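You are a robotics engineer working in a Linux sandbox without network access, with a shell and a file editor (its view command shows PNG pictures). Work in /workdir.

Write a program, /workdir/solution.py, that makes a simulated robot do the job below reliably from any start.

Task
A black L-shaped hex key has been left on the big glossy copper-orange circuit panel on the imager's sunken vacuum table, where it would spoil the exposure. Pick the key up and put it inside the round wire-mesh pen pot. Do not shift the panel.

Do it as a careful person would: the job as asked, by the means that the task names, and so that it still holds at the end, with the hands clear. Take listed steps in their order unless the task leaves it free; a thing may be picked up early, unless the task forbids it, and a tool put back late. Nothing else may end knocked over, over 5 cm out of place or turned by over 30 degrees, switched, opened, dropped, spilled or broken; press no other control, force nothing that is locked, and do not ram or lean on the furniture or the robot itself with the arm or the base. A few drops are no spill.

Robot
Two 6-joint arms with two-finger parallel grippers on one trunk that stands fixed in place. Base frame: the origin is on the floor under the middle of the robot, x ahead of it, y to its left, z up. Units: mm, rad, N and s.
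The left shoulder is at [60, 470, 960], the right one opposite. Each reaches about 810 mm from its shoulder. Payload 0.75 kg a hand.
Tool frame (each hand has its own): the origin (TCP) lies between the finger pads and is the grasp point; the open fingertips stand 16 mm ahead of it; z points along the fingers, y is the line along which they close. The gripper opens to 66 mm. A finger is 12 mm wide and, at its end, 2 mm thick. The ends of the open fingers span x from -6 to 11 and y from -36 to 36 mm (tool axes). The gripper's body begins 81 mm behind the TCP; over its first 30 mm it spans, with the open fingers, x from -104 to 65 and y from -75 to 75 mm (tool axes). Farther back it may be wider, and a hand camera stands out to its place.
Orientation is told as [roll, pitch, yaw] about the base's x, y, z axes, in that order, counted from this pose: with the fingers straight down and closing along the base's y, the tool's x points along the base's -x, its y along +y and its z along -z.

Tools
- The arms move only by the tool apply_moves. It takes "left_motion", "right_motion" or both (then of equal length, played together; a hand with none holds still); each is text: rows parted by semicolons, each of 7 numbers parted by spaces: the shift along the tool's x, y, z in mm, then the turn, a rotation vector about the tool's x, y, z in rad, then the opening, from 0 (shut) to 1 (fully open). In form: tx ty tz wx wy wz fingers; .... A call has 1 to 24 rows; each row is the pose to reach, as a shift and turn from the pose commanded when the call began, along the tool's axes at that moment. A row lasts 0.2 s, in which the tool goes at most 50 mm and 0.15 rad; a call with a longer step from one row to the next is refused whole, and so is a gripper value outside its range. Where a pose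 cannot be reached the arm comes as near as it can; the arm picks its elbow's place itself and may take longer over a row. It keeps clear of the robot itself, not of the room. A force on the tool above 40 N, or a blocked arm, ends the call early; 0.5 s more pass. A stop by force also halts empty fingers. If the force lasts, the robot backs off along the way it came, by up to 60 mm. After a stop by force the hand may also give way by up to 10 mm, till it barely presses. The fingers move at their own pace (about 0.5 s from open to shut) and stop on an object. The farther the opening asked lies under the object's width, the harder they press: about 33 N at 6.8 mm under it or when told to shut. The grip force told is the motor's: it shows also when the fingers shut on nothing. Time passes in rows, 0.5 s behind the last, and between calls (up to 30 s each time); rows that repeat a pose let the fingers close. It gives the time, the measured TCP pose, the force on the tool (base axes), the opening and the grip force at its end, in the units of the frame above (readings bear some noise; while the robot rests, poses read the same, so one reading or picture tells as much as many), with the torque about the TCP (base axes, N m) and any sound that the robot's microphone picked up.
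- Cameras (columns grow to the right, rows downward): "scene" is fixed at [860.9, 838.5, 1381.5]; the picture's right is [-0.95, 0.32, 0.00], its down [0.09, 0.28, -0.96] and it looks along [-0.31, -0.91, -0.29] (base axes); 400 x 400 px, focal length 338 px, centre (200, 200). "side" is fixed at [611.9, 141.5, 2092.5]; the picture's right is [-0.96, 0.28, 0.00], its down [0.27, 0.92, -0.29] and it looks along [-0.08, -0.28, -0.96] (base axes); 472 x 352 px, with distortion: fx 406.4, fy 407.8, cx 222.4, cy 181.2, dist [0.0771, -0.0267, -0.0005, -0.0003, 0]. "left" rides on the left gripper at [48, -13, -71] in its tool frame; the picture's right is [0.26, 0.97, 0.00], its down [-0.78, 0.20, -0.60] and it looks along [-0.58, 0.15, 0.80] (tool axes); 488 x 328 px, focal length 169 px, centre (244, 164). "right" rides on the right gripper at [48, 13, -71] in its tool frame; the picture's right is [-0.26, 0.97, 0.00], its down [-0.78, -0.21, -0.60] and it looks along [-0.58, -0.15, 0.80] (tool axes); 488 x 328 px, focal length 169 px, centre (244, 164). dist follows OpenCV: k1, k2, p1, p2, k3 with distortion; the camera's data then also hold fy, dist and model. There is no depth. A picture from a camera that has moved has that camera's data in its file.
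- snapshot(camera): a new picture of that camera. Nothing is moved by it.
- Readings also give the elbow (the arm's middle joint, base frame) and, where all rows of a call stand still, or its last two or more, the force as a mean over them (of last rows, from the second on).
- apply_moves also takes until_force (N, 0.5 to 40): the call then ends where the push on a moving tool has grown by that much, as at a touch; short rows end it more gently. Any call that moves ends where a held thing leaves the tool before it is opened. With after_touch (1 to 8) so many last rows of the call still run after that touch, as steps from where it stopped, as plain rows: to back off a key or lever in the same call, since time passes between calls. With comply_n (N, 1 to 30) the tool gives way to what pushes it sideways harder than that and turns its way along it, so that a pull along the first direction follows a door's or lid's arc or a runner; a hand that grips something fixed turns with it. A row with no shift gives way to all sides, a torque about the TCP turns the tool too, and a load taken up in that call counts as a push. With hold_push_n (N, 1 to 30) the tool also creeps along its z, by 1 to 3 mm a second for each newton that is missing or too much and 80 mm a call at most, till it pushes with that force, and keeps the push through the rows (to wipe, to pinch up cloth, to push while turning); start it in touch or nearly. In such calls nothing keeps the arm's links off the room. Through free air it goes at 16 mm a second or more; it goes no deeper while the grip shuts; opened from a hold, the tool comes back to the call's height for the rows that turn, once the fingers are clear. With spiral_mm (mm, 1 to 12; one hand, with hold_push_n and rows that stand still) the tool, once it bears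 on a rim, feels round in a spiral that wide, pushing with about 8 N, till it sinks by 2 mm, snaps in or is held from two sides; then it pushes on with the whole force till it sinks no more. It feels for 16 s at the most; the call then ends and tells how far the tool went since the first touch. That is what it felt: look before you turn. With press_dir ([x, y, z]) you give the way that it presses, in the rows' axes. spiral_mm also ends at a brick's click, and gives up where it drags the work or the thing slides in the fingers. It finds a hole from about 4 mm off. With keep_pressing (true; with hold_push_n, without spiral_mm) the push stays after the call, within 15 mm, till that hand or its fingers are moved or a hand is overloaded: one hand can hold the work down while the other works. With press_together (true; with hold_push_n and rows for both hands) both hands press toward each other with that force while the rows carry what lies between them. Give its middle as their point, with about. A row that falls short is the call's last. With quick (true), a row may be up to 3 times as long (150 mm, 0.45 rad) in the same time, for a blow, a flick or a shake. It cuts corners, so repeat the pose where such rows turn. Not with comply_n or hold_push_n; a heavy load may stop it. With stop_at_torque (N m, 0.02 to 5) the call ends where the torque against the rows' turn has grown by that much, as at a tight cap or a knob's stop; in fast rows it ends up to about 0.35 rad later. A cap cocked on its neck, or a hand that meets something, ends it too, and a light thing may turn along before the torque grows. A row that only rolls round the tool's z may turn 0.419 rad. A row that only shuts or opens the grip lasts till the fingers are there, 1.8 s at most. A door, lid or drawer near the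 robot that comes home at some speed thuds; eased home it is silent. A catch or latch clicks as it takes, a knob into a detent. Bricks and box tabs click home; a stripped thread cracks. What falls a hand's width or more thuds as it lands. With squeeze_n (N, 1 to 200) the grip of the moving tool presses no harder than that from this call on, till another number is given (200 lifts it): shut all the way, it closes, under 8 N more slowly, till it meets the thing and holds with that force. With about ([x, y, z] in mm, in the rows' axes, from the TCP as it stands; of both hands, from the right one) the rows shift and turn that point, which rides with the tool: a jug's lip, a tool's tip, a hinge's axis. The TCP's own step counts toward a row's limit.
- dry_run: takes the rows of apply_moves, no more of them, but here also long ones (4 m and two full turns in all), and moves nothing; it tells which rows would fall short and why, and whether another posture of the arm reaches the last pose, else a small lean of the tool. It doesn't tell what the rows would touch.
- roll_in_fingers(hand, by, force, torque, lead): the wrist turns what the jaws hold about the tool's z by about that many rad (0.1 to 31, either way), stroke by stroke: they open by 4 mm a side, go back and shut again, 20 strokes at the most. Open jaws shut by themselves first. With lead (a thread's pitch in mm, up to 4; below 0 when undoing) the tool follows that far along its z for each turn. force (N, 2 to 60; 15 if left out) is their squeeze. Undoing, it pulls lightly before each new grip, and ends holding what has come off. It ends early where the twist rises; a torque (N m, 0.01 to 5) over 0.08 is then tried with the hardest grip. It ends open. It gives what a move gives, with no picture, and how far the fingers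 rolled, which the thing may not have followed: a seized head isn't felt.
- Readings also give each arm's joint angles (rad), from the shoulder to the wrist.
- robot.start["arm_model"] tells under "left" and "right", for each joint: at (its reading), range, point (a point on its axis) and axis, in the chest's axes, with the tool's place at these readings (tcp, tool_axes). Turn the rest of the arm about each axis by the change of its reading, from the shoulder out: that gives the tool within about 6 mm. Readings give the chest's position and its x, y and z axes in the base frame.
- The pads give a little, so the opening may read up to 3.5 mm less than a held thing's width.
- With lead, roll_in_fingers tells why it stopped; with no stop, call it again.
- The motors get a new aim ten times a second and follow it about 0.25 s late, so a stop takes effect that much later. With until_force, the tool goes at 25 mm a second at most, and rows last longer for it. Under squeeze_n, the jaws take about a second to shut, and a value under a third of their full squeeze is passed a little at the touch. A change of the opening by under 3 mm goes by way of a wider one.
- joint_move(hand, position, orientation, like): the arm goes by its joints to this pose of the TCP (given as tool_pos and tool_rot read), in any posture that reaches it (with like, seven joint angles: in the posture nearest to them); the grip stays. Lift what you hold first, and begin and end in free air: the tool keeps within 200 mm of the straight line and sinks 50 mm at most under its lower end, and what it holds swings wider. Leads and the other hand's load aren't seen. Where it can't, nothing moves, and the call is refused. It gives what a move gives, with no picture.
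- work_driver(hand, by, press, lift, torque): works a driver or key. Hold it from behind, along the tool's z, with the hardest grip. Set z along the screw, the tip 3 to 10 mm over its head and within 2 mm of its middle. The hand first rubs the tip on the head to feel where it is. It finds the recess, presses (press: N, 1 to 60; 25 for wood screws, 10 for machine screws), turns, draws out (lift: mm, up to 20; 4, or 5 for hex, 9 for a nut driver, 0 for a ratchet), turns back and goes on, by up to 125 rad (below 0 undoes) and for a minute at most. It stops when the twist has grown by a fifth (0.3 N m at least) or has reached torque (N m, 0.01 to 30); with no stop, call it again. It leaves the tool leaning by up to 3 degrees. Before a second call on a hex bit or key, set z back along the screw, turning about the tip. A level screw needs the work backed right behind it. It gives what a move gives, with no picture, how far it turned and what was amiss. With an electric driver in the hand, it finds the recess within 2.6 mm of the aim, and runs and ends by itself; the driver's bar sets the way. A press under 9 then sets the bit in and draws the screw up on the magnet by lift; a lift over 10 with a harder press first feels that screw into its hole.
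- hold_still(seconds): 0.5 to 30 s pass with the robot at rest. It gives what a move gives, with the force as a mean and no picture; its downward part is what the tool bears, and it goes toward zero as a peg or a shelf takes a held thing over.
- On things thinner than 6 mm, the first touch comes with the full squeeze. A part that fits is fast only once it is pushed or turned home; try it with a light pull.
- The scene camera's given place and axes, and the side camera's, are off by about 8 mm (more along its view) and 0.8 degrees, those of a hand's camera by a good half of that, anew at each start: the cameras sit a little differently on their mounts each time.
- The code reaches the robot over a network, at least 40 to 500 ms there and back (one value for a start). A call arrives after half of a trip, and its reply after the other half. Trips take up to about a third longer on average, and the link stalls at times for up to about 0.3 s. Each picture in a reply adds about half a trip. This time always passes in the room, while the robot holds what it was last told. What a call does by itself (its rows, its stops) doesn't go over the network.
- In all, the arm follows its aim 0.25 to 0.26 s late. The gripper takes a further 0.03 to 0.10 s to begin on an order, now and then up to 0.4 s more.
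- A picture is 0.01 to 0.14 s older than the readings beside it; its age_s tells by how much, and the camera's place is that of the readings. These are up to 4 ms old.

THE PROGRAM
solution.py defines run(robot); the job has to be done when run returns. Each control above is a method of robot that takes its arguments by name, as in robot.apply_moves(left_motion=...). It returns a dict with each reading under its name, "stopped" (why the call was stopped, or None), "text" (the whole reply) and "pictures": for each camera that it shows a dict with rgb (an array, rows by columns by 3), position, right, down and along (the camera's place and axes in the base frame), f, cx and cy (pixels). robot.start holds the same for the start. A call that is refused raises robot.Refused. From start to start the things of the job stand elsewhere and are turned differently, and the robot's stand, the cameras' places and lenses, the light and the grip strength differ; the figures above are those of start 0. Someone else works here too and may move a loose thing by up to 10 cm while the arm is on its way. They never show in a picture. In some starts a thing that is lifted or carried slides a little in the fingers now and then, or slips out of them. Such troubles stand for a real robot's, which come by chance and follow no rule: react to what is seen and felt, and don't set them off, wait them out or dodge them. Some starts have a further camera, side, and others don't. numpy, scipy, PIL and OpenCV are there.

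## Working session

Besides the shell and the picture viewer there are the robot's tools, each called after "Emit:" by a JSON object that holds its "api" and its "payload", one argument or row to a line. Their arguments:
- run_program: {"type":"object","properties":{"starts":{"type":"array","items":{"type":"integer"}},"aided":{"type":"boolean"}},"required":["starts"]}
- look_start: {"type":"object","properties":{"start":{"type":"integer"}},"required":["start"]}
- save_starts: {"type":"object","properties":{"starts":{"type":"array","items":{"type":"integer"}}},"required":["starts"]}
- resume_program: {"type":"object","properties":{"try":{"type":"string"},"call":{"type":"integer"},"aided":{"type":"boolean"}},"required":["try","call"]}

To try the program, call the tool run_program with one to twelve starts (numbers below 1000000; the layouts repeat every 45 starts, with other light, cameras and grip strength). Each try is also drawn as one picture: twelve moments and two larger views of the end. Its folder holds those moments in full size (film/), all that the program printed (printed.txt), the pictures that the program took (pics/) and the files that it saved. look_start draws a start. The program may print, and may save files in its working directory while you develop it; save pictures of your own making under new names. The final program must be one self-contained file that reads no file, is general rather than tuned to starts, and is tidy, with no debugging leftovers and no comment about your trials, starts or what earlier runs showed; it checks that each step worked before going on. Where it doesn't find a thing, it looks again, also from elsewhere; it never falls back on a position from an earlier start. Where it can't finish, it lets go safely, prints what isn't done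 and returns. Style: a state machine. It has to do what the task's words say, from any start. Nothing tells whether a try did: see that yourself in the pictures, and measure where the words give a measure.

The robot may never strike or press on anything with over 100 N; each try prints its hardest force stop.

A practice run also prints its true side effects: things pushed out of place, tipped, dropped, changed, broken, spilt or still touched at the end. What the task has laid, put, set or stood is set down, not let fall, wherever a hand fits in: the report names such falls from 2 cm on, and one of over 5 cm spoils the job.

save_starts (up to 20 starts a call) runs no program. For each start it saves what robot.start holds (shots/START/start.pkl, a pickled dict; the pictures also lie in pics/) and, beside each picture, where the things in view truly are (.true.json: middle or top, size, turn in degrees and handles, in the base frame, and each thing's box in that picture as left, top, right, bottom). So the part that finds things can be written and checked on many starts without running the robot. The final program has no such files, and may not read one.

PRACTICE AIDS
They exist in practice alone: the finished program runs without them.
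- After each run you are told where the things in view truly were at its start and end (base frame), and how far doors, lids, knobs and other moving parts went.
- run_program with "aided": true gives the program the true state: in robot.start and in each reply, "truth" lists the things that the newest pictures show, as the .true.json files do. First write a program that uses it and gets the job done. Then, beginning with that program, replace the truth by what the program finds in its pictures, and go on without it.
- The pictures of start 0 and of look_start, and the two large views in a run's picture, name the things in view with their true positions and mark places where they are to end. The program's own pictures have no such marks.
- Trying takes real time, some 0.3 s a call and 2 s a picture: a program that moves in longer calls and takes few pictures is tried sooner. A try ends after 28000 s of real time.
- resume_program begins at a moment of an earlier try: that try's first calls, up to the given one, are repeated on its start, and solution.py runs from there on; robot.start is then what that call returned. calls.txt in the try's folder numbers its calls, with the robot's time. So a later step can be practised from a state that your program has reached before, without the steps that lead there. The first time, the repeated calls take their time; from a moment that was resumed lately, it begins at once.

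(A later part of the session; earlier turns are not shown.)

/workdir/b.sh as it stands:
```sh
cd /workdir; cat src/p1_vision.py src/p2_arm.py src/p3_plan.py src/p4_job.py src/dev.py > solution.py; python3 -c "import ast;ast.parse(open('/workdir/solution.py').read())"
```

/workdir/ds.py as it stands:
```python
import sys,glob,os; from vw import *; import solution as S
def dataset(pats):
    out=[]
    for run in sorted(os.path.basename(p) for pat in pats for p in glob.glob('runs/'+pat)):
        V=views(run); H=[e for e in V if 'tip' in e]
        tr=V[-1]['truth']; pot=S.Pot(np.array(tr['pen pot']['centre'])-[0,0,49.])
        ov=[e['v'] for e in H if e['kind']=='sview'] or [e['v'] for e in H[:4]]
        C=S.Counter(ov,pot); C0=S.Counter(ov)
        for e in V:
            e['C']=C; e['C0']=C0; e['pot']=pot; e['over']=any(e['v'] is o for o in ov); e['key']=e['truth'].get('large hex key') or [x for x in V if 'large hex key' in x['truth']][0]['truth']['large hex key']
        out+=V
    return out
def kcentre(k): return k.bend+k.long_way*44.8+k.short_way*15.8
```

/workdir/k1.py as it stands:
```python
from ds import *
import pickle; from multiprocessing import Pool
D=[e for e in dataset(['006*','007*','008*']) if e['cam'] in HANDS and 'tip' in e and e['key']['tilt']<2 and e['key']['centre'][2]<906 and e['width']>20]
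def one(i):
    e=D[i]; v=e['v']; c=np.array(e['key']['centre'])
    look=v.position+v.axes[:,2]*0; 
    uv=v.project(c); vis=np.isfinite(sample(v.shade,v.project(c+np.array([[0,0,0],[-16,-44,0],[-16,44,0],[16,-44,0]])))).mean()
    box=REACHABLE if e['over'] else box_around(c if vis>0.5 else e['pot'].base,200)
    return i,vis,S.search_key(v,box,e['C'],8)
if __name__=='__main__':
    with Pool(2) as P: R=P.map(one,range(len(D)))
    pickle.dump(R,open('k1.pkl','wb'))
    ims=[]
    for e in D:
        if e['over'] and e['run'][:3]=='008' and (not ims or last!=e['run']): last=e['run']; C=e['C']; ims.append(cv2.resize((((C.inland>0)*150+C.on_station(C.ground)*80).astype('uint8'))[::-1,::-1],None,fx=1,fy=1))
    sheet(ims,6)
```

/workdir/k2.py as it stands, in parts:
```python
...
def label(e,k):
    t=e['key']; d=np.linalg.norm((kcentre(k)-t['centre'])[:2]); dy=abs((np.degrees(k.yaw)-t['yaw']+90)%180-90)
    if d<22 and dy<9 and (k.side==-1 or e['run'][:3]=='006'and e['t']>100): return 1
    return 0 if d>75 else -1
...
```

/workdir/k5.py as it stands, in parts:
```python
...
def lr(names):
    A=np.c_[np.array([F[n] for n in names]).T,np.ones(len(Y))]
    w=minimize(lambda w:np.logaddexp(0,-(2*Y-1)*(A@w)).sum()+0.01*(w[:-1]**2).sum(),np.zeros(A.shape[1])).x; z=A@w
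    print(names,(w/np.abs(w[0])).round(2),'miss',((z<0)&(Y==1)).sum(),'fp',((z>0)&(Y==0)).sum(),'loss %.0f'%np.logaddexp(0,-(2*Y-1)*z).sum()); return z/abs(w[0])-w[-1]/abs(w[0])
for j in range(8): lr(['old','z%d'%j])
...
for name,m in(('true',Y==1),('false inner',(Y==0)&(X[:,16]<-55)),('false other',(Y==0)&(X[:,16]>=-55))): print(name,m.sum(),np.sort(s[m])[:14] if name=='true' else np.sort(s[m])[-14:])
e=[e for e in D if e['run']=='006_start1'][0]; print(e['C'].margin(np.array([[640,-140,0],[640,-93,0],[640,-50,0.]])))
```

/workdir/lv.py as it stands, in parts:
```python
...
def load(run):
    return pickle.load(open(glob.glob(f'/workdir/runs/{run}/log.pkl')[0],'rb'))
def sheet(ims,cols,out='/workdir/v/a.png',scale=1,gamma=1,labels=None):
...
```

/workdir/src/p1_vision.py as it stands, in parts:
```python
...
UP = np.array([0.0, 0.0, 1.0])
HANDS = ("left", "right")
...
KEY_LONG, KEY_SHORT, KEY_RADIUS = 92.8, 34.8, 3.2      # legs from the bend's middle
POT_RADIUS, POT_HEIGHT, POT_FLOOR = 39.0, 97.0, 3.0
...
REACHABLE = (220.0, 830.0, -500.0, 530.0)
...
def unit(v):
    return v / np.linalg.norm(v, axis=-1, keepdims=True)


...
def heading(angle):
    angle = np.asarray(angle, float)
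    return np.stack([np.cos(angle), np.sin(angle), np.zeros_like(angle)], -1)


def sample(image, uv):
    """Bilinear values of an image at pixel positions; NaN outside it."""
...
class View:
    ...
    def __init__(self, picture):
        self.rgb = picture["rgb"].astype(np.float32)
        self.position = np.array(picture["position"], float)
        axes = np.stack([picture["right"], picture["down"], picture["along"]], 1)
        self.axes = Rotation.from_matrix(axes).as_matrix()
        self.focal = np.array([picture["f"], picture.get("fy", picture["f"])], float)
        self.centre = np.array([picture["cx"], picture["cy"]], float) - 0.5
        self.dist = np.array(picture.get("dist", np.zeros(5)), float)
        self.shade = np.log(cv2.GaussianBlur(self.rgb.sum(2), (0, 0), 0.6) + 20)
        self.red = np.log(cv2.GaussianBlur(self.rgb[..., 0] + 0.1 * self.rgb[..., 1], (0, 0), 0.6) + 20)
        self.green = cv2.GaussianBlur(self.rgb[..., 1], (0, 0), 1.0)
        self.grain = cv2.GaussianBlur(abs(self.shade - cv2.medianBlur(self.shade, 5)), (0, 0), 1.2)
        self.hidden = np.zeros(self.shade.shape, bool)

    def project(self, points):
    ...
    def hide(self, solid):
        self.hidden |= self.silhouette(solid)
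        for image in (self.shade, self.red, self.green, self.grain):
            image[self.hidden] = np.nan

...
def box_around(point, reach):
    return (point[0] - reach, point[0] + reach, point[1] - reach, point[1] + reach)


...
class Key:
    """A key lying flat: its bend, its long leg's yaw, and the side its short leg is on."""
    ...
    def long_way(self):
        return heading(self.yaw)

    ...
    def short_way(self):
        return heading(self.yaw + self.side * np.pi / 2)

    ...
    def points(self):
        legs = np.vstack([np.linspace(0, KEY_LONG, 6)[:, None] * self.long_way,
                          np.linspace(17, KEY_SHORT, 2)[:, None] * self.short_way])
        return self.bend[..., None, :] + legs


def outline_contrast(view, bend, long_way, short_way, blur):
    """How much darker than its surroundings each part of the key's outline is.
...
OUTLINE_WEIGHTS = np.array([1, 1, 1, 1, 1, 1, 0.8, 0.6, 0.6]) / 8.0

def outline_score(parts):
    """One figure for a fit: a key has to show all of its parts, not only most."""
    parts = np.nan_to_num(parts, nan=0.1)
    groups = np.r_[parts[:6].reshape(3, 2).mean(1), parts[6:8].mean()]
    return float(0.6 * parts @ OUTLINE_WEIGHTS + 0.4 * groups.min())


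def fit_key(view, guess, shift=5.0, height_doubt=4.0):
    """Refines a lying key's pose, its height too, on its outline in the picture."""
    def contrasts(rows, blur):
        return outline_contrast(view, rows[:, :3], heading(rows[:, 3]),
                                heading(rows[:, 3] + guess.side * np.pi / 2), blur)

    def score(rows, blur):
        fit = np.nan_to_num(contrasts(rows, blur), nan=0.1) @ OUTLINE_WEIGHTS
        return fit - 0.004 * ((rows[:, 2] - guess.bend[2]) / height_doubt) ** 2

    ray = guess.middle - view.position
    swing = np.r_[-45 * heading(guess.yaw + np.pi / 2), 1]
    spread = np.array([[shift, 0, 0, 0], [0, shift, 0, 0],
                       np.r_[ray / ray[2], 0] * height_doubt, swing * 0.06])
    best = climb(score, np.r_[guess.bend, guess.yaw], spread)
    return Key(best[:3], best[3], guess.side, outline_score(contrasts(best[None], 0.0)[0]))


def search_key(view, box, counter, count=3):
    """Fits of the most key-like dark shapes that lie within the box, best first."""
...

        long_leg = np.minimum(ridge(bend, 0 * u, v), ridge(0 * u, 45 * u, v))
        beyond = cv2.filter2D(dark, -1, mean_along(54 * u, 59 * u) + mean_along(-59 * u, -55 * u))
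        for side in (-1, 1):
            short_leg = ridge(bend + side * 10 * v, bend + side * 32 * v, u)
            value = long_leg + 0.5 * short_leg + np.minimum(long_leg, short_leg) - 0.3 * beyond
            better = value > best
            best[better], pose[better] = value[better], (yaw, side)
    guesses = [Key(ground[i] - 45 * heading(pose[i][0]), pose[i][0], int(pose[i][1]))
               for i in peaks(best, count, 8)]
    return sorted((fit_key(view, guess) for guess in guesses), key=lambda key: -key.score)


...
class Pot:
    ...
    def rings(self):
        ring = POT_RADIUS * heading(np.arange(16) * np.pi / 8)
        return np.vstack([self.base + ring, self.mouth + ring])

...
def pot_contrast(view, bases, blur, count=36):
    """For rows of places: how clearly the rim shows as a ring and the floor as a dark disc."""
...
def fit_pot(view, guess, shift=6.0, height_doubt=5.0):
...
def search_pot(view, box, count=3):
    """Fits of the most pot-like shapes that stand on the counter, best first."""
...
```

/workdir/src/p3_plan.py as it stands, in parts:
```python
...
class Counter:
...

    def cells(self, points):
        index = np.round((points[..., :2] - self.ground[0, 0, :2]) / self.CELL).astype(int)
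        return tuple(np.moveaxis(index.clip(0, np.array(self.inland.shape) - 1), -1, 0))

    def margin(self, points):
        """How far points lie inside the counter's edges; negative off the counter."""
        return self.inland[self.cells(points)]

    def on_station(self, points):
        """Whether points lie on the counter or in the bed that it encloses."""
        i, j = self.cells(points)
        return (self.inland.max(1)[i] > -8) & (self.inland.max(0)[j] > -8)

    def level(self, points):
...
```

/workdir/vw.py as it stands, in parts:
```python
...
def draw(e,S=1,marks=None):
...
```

```bash
cd /workdir && cat > k6.py <<'EOF'
from ds import *
import inspect
D=dataset(['006_start1'])
src=inspect.getsource(S.search_key).replace("    guesses =","    globals()['DBG']=(dark,best)\n    guesses =")
exec(src,S.__dict__)
ims=[]
for e in D:
    if round(e['t']) in(39,51) and e['cam']=='right':
        c=np.array(e['key']['centre']); ks=S.search_key(e['v'],box_around(c,160),e['C'],8); d,b=S.DBG
        print([(kcentre(k).round().tolist(),round(np.degrees(k.yaw)),k.side,round(k.score,2)) for k in ks[:4]])
        ims+=[(d*255).clip(0,255).astype('uint8')[::-1,::-1],(b*128).clip(0,255).astype('uint8')[::-1,::-1]]
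sheet(ims,4,scale=2)
EOF
python3 k6.py
```

```text
[([638.0, -100.0, 878.0], 81, -1, 0.65), ([659.0, -1.0, 877.0], 292, -1, 0.33), ([638.0, 54.0, 877.0], 177, -1, 0.3), ([649.0, -11.0, 879.0], 264, 1, 0.23)]
[([634.0, -134.0, 865.0], 351, 1, 0.44), ([770.0, 57.0, 879.0], 173, -1, 0.39), ([776.0, 68.0, 874.0], 178, -1, 0.38), ([600.0, -187.0, 869.0], 306, 1, 0.36)]
```

View /workdir/v/a.png

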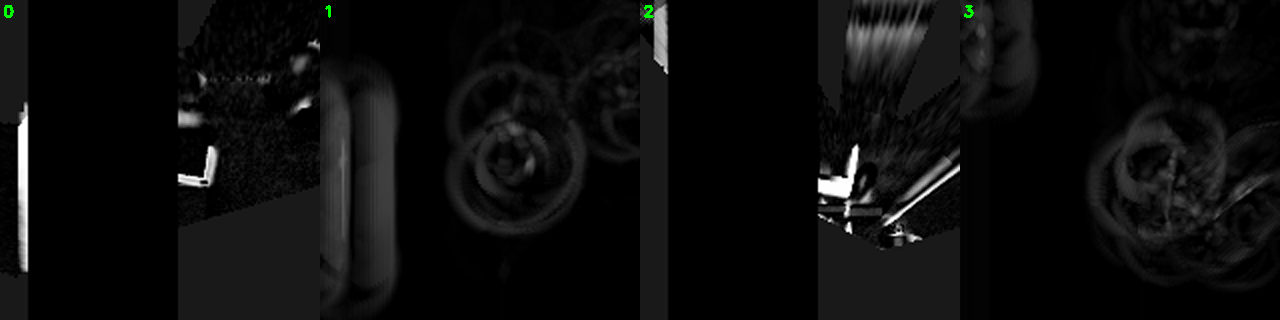

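```bash
cd /workdir && python3 - <<'EOF'
s=open('src/p3_plan.py').read()
s=s.replace('''        i, j = self.cells(points)
        return (self.inland.max(1)[i] > -8) & (self.inland.max(0)[j] > -8)
''','''        top = self.ground[self.inland > -8, :2]
        return ((top.min(0) < points[..., :2]) & (points[..., :2] < top.max(0))).all(-1)
''')
a=s.index('    def cells(self'); b=s.index('    def margin(self')
s=s[:a]+s[b:]
s=s.replace('''        return self.inland[self.cells(points)]
''','''        index = np.round((points[..., :2] - self.ground[0, 0, :2]) / self.CELL).astype(int)
        i, j = np.moveaxis(index.clip(0, np.array(self.inland.shape) - 1), -1, 0)
        return self.inland[i, j]
''')
open('src/p3_plan.py','w').write(s)
s=open('src/p1_vision.py').read()
a=s.index('def outline_score'); b=s.index('def fit_key')
s=s[:a]+'''def key_score(view, key):
    """One figure for a fit: a key shows all its parts and ends, and lies in plain surroundings."""
    parts = outline_contrast(view, key.bend[None], key.long_way[None], key.short_way[None], 0.0)[0]
    parts = np.nan_to_num(parts, nan=0.2)
    weakest_leg = parts[:6].reshape(3, 2).mean(1).min()
    u, v = np.meshgrid(np.arange(-30, 126, 3.0), np.arange(-30, 66, 3.0))
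    away = np.minimum(np.hypot(u - u.clip(0, KEY_LONG), v), np.hypot(u, v - v.clip(0, KEY_SHORT)))
    band = (10 < away) & (away < 28)
    around = key.bend + u[band, None] * key.long_way + v[band, None] * key.short_way
    clutter = np.nan_to_num(np.tanh(sample(view.edges, view.project(around)) / 0.15), nan=0.1).mean()
    return float(0.25 * parts[:6].mean() + 0.25 * weakest_leg + 0.5 * parts[6:].mean() - 1.3 * clutter)


'''+s[b:]
s=s.replace("    return Key(best[:3], best[3], guess.side, outline_score(contrasts(best[None], 0.0)[0]))","    key = Key(best[:3], best[3], guess.side)\n    return replace(key, score=key_score(view, key))")
s=s.replace('''    def contrasts(rows, blur):
        return outline_contrast(view, rows[:, :3], heading(rows[:, 3]),
                                heading(rows[:, 3] + guess.side * np.pi / 2), blur)

    def score(rows, blur):
        fit = np.nan_to_num(contrasts(rows, blur), nan=0.1) @ OUTLINE_WEIGHTS
''','''    def score(rows, blur):
        parts = outline_contrast(view, rows[:, :3], heading(rows[:, 3]),
                                 heading(rows[:, 3] + guess.side * np.pi / 2), blur)
        fit = np.nan_to_num(parts, nan=0.1) @ OUTLINE_WEIGHTS
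''')
s=s.replace('''        self.green = cv2.GaussianBlur''','''        self.edges = np.hypot(cv2.Sobel(self.red, -1, 1, 0), cv2.Sobel(self.red, -1, 0, 1)) / 8
        self.green = cv2.GaussianBlur''').replace("(self.shade, self.red, self.green, self.grain)","(self.shade, self.red, self.edges, self.green, self.grain)")
open('src/p1_vision.py','w').write(s)
EOF
bash b.sh
cat > k7.py <<'EOF'
from k2 import *
T=[];Fi=[];Fo=[];wrong=[]
for i,vis,ks in R:
    e=D[i]; sc=[(key_score(e['v'],k),label(e,k),e['C'].margin(k.points()).max()) for k in ks if e['C'].on_station(k.middle)]
    t=[s for s,l,m in sc if l==1]; dist=np.linalg.norm(e['v'].position-e['key']['centre'])
    if t and vis==1: T.append((round(max(t),2),e['run'][9:],e['cam'][0],round(e['t']),round(dist)))
    Fi+=[s for s,l,m in sc if l==0 and m<-55]; Fo+=[s for s,l,m in sc if l==0 and m>=-55]
    if t and vis==1 and max(s for s,l,m in sc)>max(t): wrong.append((e['run'][9:],round(e['t']),round(max(t),2),round(max(s for s,l,m in sc),2)))
print(len(T),sorted(T)[:22]); print(np.percentile([t[0] for t in T],[10,25,50])); print(np.sort(Fi)[-10:],np.sort(Fo)[-20:]); print(wrong)
EOF
cat > q1.py <<'EOF'
from ds import *
import pickle; from multiprocessing import Pool
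D=[e for e in dataset(['006*','007*','008*']) if ('tip' in e or e['cam'] not in HANDS)]
D=[e for i,e in enumerate(D) if e['cam']!='right' and (e['cam']=='left' or e['run'][:3]=='008') or i%3==0 and e['cam']=='right']
def one(i):
    e=D[i]; v=e['v']; vis=np.isfinite(sample(v.shade,v.project(e['pot'].rings()))).mean()
    return i,vis,S.search_pot(v,REACHABLE,6),(S.fit_pot(v,e['pot'],8 if e['cam'] in HANDS else 20) if vis>0.4 else None)
if __name__=='__main__':
    with Pool(2) as P: R=P.map(one,range(len(D)))
    pickle.dump(R,open('q1.pkl','wb'))
EOF
export OMP_NUM_THREADS=1; python3 k7.py;  time timeout 500 python3 q1.py
```

```text
151 [(0.29, '7', 'l', 72, 458), (0.33, '56', 'r', 30, 239), (0.36, '64', 'l', 43, 598), (0.41, '1', 'r', 20, 221), (0.45, '6', 'r', 29, 145), (0.45, '68', 'r', 28, 288), (0.48, '0', 'r', 18, 228), (0.49, '24', 'r', 67, 269), (0.49, '45', 'r', 10, 528), (0.49, '56', 'r', 20, 275), (0.51, '74', 'r', 18, 294), (0.52, '24', 'l', 24, 523), (0.52, '55', 'r', 24, 277), (0.53, '7', 'l', 193, 117), (0.54, '6', 'r', 52, 227), (0.55, '0', 'l', 243, 114), (0.55, '68', 'r', 18, 313), (0.56, '0', 'r', 12, 481), (0.56, '48', 'l', 37, 503), (0.56, '68', 'l', 42, 498), (0.56, '74', 'r', 13, 407), (0.58, '24', 'r', 12, 513)]
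[0.55 0.62 0.69]
[0.44 0.45 0.45 0.45 0.47 0.48 0.48 0.48 0.5  0.52] [0.5  0.5  0.5  0.51 0.51 0.51 0.51 0.51 0.52 0.53 0.53 0.53 0.53 0.54 0.54 0.55 0.55 0.59 0.59 0.64]
[('6', 29, 0.45, 0.45), ('55', 24, 0.52, 0.54), ('56', 20, 0.49, 0.54)]
real	1m51.030s
user	3m27.001s
sys	0m1.303s
```

```bash
cd /workdir && cat > k8.py <<'EOF'
from k2 import *
A=[]
for i,vis,ks in R:
    e=D[i]; A+=[(key_score(e['v'],k),label(e,k),e['C'].margin(k.points()).max(),i,k,vis) for k in ks if e['C'].on_station(k.middle)]
A.sort(key=lambda a:-a[0])
sel=[a for a in A if a[1]==0 and a[2]<-55][:8]+[a for a in A if a[1]==0 and a[2]>=-55][:8]+[a for a in A[::-1] if a[1]==1 and a[5]==1 and a[0]>0.28][:8]
ims=[];lab=[]
for s,l,m,i,k,_ in sel:
    e=D[i]; v=e['v']; z=np.clip(np.linalg.norm(v.position-k.middle)/169*1.2,1,4); u,w=(v.project(k.middle)*z).astype(int); im=np.pad(draw(e,z,[('key',k.bend+[4,4,0],k.yaw,k.side)]),((200,200),(200,200),(0,0))); ims.append(im[w+110:w+290,u+100:u+300]); lab.append('%.2f d%.0f'%(s,np.linalg.norm(v.position-k.middle)))
sheet(ims,8,labels=lab)
EOF
python3 k8.py
```

```text
(no output)
```

View /workdir/v/a.png

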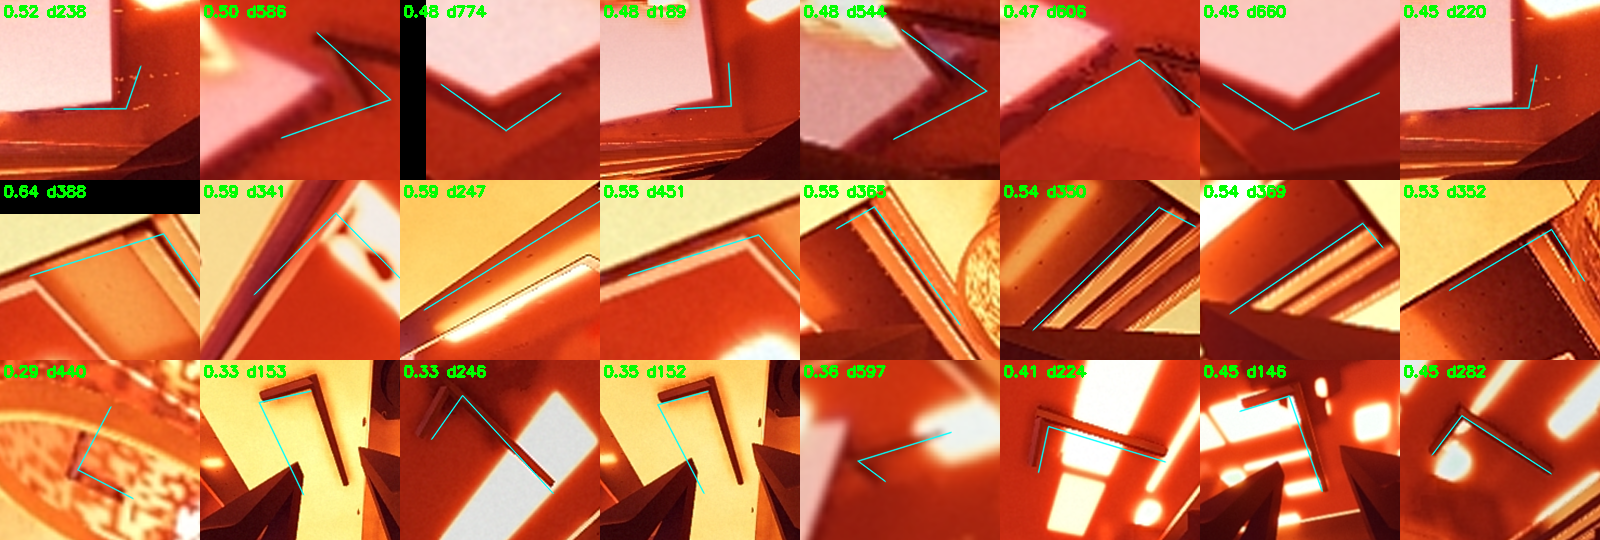

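```bash
cd /workdir && cat > q2.py <<'EOF'
from q1 import *
from scipy.optimize import minimize
np.set_printoptions(precision=2,suppress=True,linewidth=170)
R=pickle.load(open('q1.pkl','rb'))
W=heading(np.arange(36)*np.pi/18)
def feats(e,p):
    v=e['v']; b=p.base; rim,floor=pot_contrast(v,b[None],0.,60)[0]
    m=lambda x,d=0: np.nan_to_num(x,nan=d).mean()
    wall=np.concatenate([b+UP*h+W*POT_RADIUS for h in(25,50,75)])
    grain=m(np.tanh(sample(v.grain,v.project(wall))/0.04),.3)
    white=max(np.nanpercentile(v.green,90),190) if 0 else np.nanpercentile(sample(v.green,v.project(b+W*70)),80)
    near=(W@unit((v.position-b)*[1,1,0]))>0
    out=sample(v.green,v.project(b+W[near]*55)); disc=sample(v.green,v.project(np.concatenate([b+UP*3+W*r for r in(10,20,30)])))
    pale=m(np.tanh((out-170)/30)); mid=m(np.tanh((np.nanmedian(out)-disc-30)/30))
    cen=np.nanmedian(disc) if np.isfinite(disc).any() else 0
    return [rim,floor,grain,pale,mid,m(np.tanh((disc-45)/20)),np.clip(e['C0'].margin(b),-60,0)/60]
X=[];Y=[];I=[];miss=[]
for i,vis,ps,tp in R:
    e=D[i]; tol=25 if e['cam'] in HANDS else 55
    d=[np.linalg.norm((p.base-e['pot'].base)[:2]) for p in ps]
    good=tp is not None and vis>0.6 and e['v'].position[2]>1080
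    if good and min(d)>tol: miss.append((e['run'][9:],e['cam'][0],round(e['t']),round(tp.score,2)))
    for p,dd in zip(ps,d):
        if dd>90: X.append(feats(e,p));Y.append(0);I.append((i,p))
    if good: X.append(feats(e,tp));Y.append(1);I.append((i,tp))
X=np.nan_to_num(np.array(X));Y=np.array(Y); print(Y.sum(),len(Y),'missed',miss)
for l in(1,0): print(np.percentile(X[Y==l],[2,10,50,90,98],axis=0))
N='rim floor grain pale mid notdark margin'.split()
def lr(names):
    A=np.c_[X[:,[N.index(n) for n in names]],np.ones(len(Y))]
    w=minimize(lambda w:np.logaddexp(0,-(2*Y-1)*(A@w)).sum()+0.01*(w[:-1]**2).sum(),np.zeros(A.shape[1])).x; z=A@w
    print(names,(w/np.abs(w[0])).round(2),'miss',((z<0)&(Y==1)).sum(),'fp',((z>0)&(Y==0)).sum(),'loss %.0f'%np.logaddexp(0,-(2*Y-1)*z).sum())
for n in('rim floor','rim floor grain','rim floor pale','rim floor mid','rim floor grain pale','rim floor grain mid','rim floor grain pale mid','rim floor margin','rim floor grain pale mid notdark margin'): lr(n.split())
EOF
python3 q2.py 2>&1 | grep -v -i 'warn\|return\|out=\|pale='
```

```text
106 1263 missed [('12', 'l', 7, 0.26), ('6', 'l', 42, 0.33), ('48', 'l', 3, 0.4), ('48', 'r', 25, 0.16), ('48', 'l', 43, 0.42), ('50', 'r', 25, 0.3), ('68', 'l', 7, 0.24), ('68', 'r', 32, 0.1), ('74', 'l', 45, 0.18)]
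[[ 0.11  0.1   0.53 -0.34  0.8   0.33 -0.9 ]
 [ 0.25  0.18  0.62 -0.08  0.92  0.45 -0.85]
 [ 0.57  0.36  0.82  0.51  1.    0.8  -0.75]
 [ 0.8   0.64  0.93  0.94  1.    0.98 -0.58]
 [ 0.85  0.74  0.96  0.97  1.    1.   -0.26]]
[[ 0.    0.01  0.15 -1.   -0.82 -0.91 -1.  ]
 [ 0.01  0.12  0.24 -1.   -0.71 -0.74 -1.  ]
 [ 0.19  0.28  0.39 -0.33  0.06 -0.07 -0.92]
 [ 0.4   0.51  0.64  0.31  0.97  0.7   0.  ]
 [ 0.6   0.68  0.82  0.64  1.    0.97  0.  ]]
['rim', 'floor'] [ 1.    0.68 -0.83] miss 54 fp 21 loss 192
['rim', 'floor', 'grain'] [ 1.    1.02  1.57 -2.05] miss 31 fp 20 loss 117
['rim', 'floor', 'pale'] [ 1.    0.81  0.47 -0.94] miss 28 fp 15 loss 103
['rim', 'floor', 'mid'] [ 1.    0.71  0.71 -1.36] miss 18 fp 8 loss 89
['rim', 'floor', 'grain', 'pale'] [ 1.    0.91  1.77  0.72 -2.17] miss 8 fp 9 loss 43
['rim', 'floor', 'grain', 'mid'] [ 1.    0.97  1.12  0.69 -2.17] miss 10 fp 9 loss 54
['rim', 'floor', 'grain', 'pale', 'mid'] [ 1.    0.9   1.32  0.5   0.34 -2.08] miss 8 fp 8 loss 38
['rim', 'floor', 'margin'] [ 1.    0.67  0.19 -0.68] miss 52 fp 21 loss 183
['rim', 'floor', 'grain', 'pale', 'mid', 'notdark', 'margin'] [ 1.    0.86  1.24  0.27  0.37  0.38  0.29 -1.95] miss 6 fp 3 loss 27
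```

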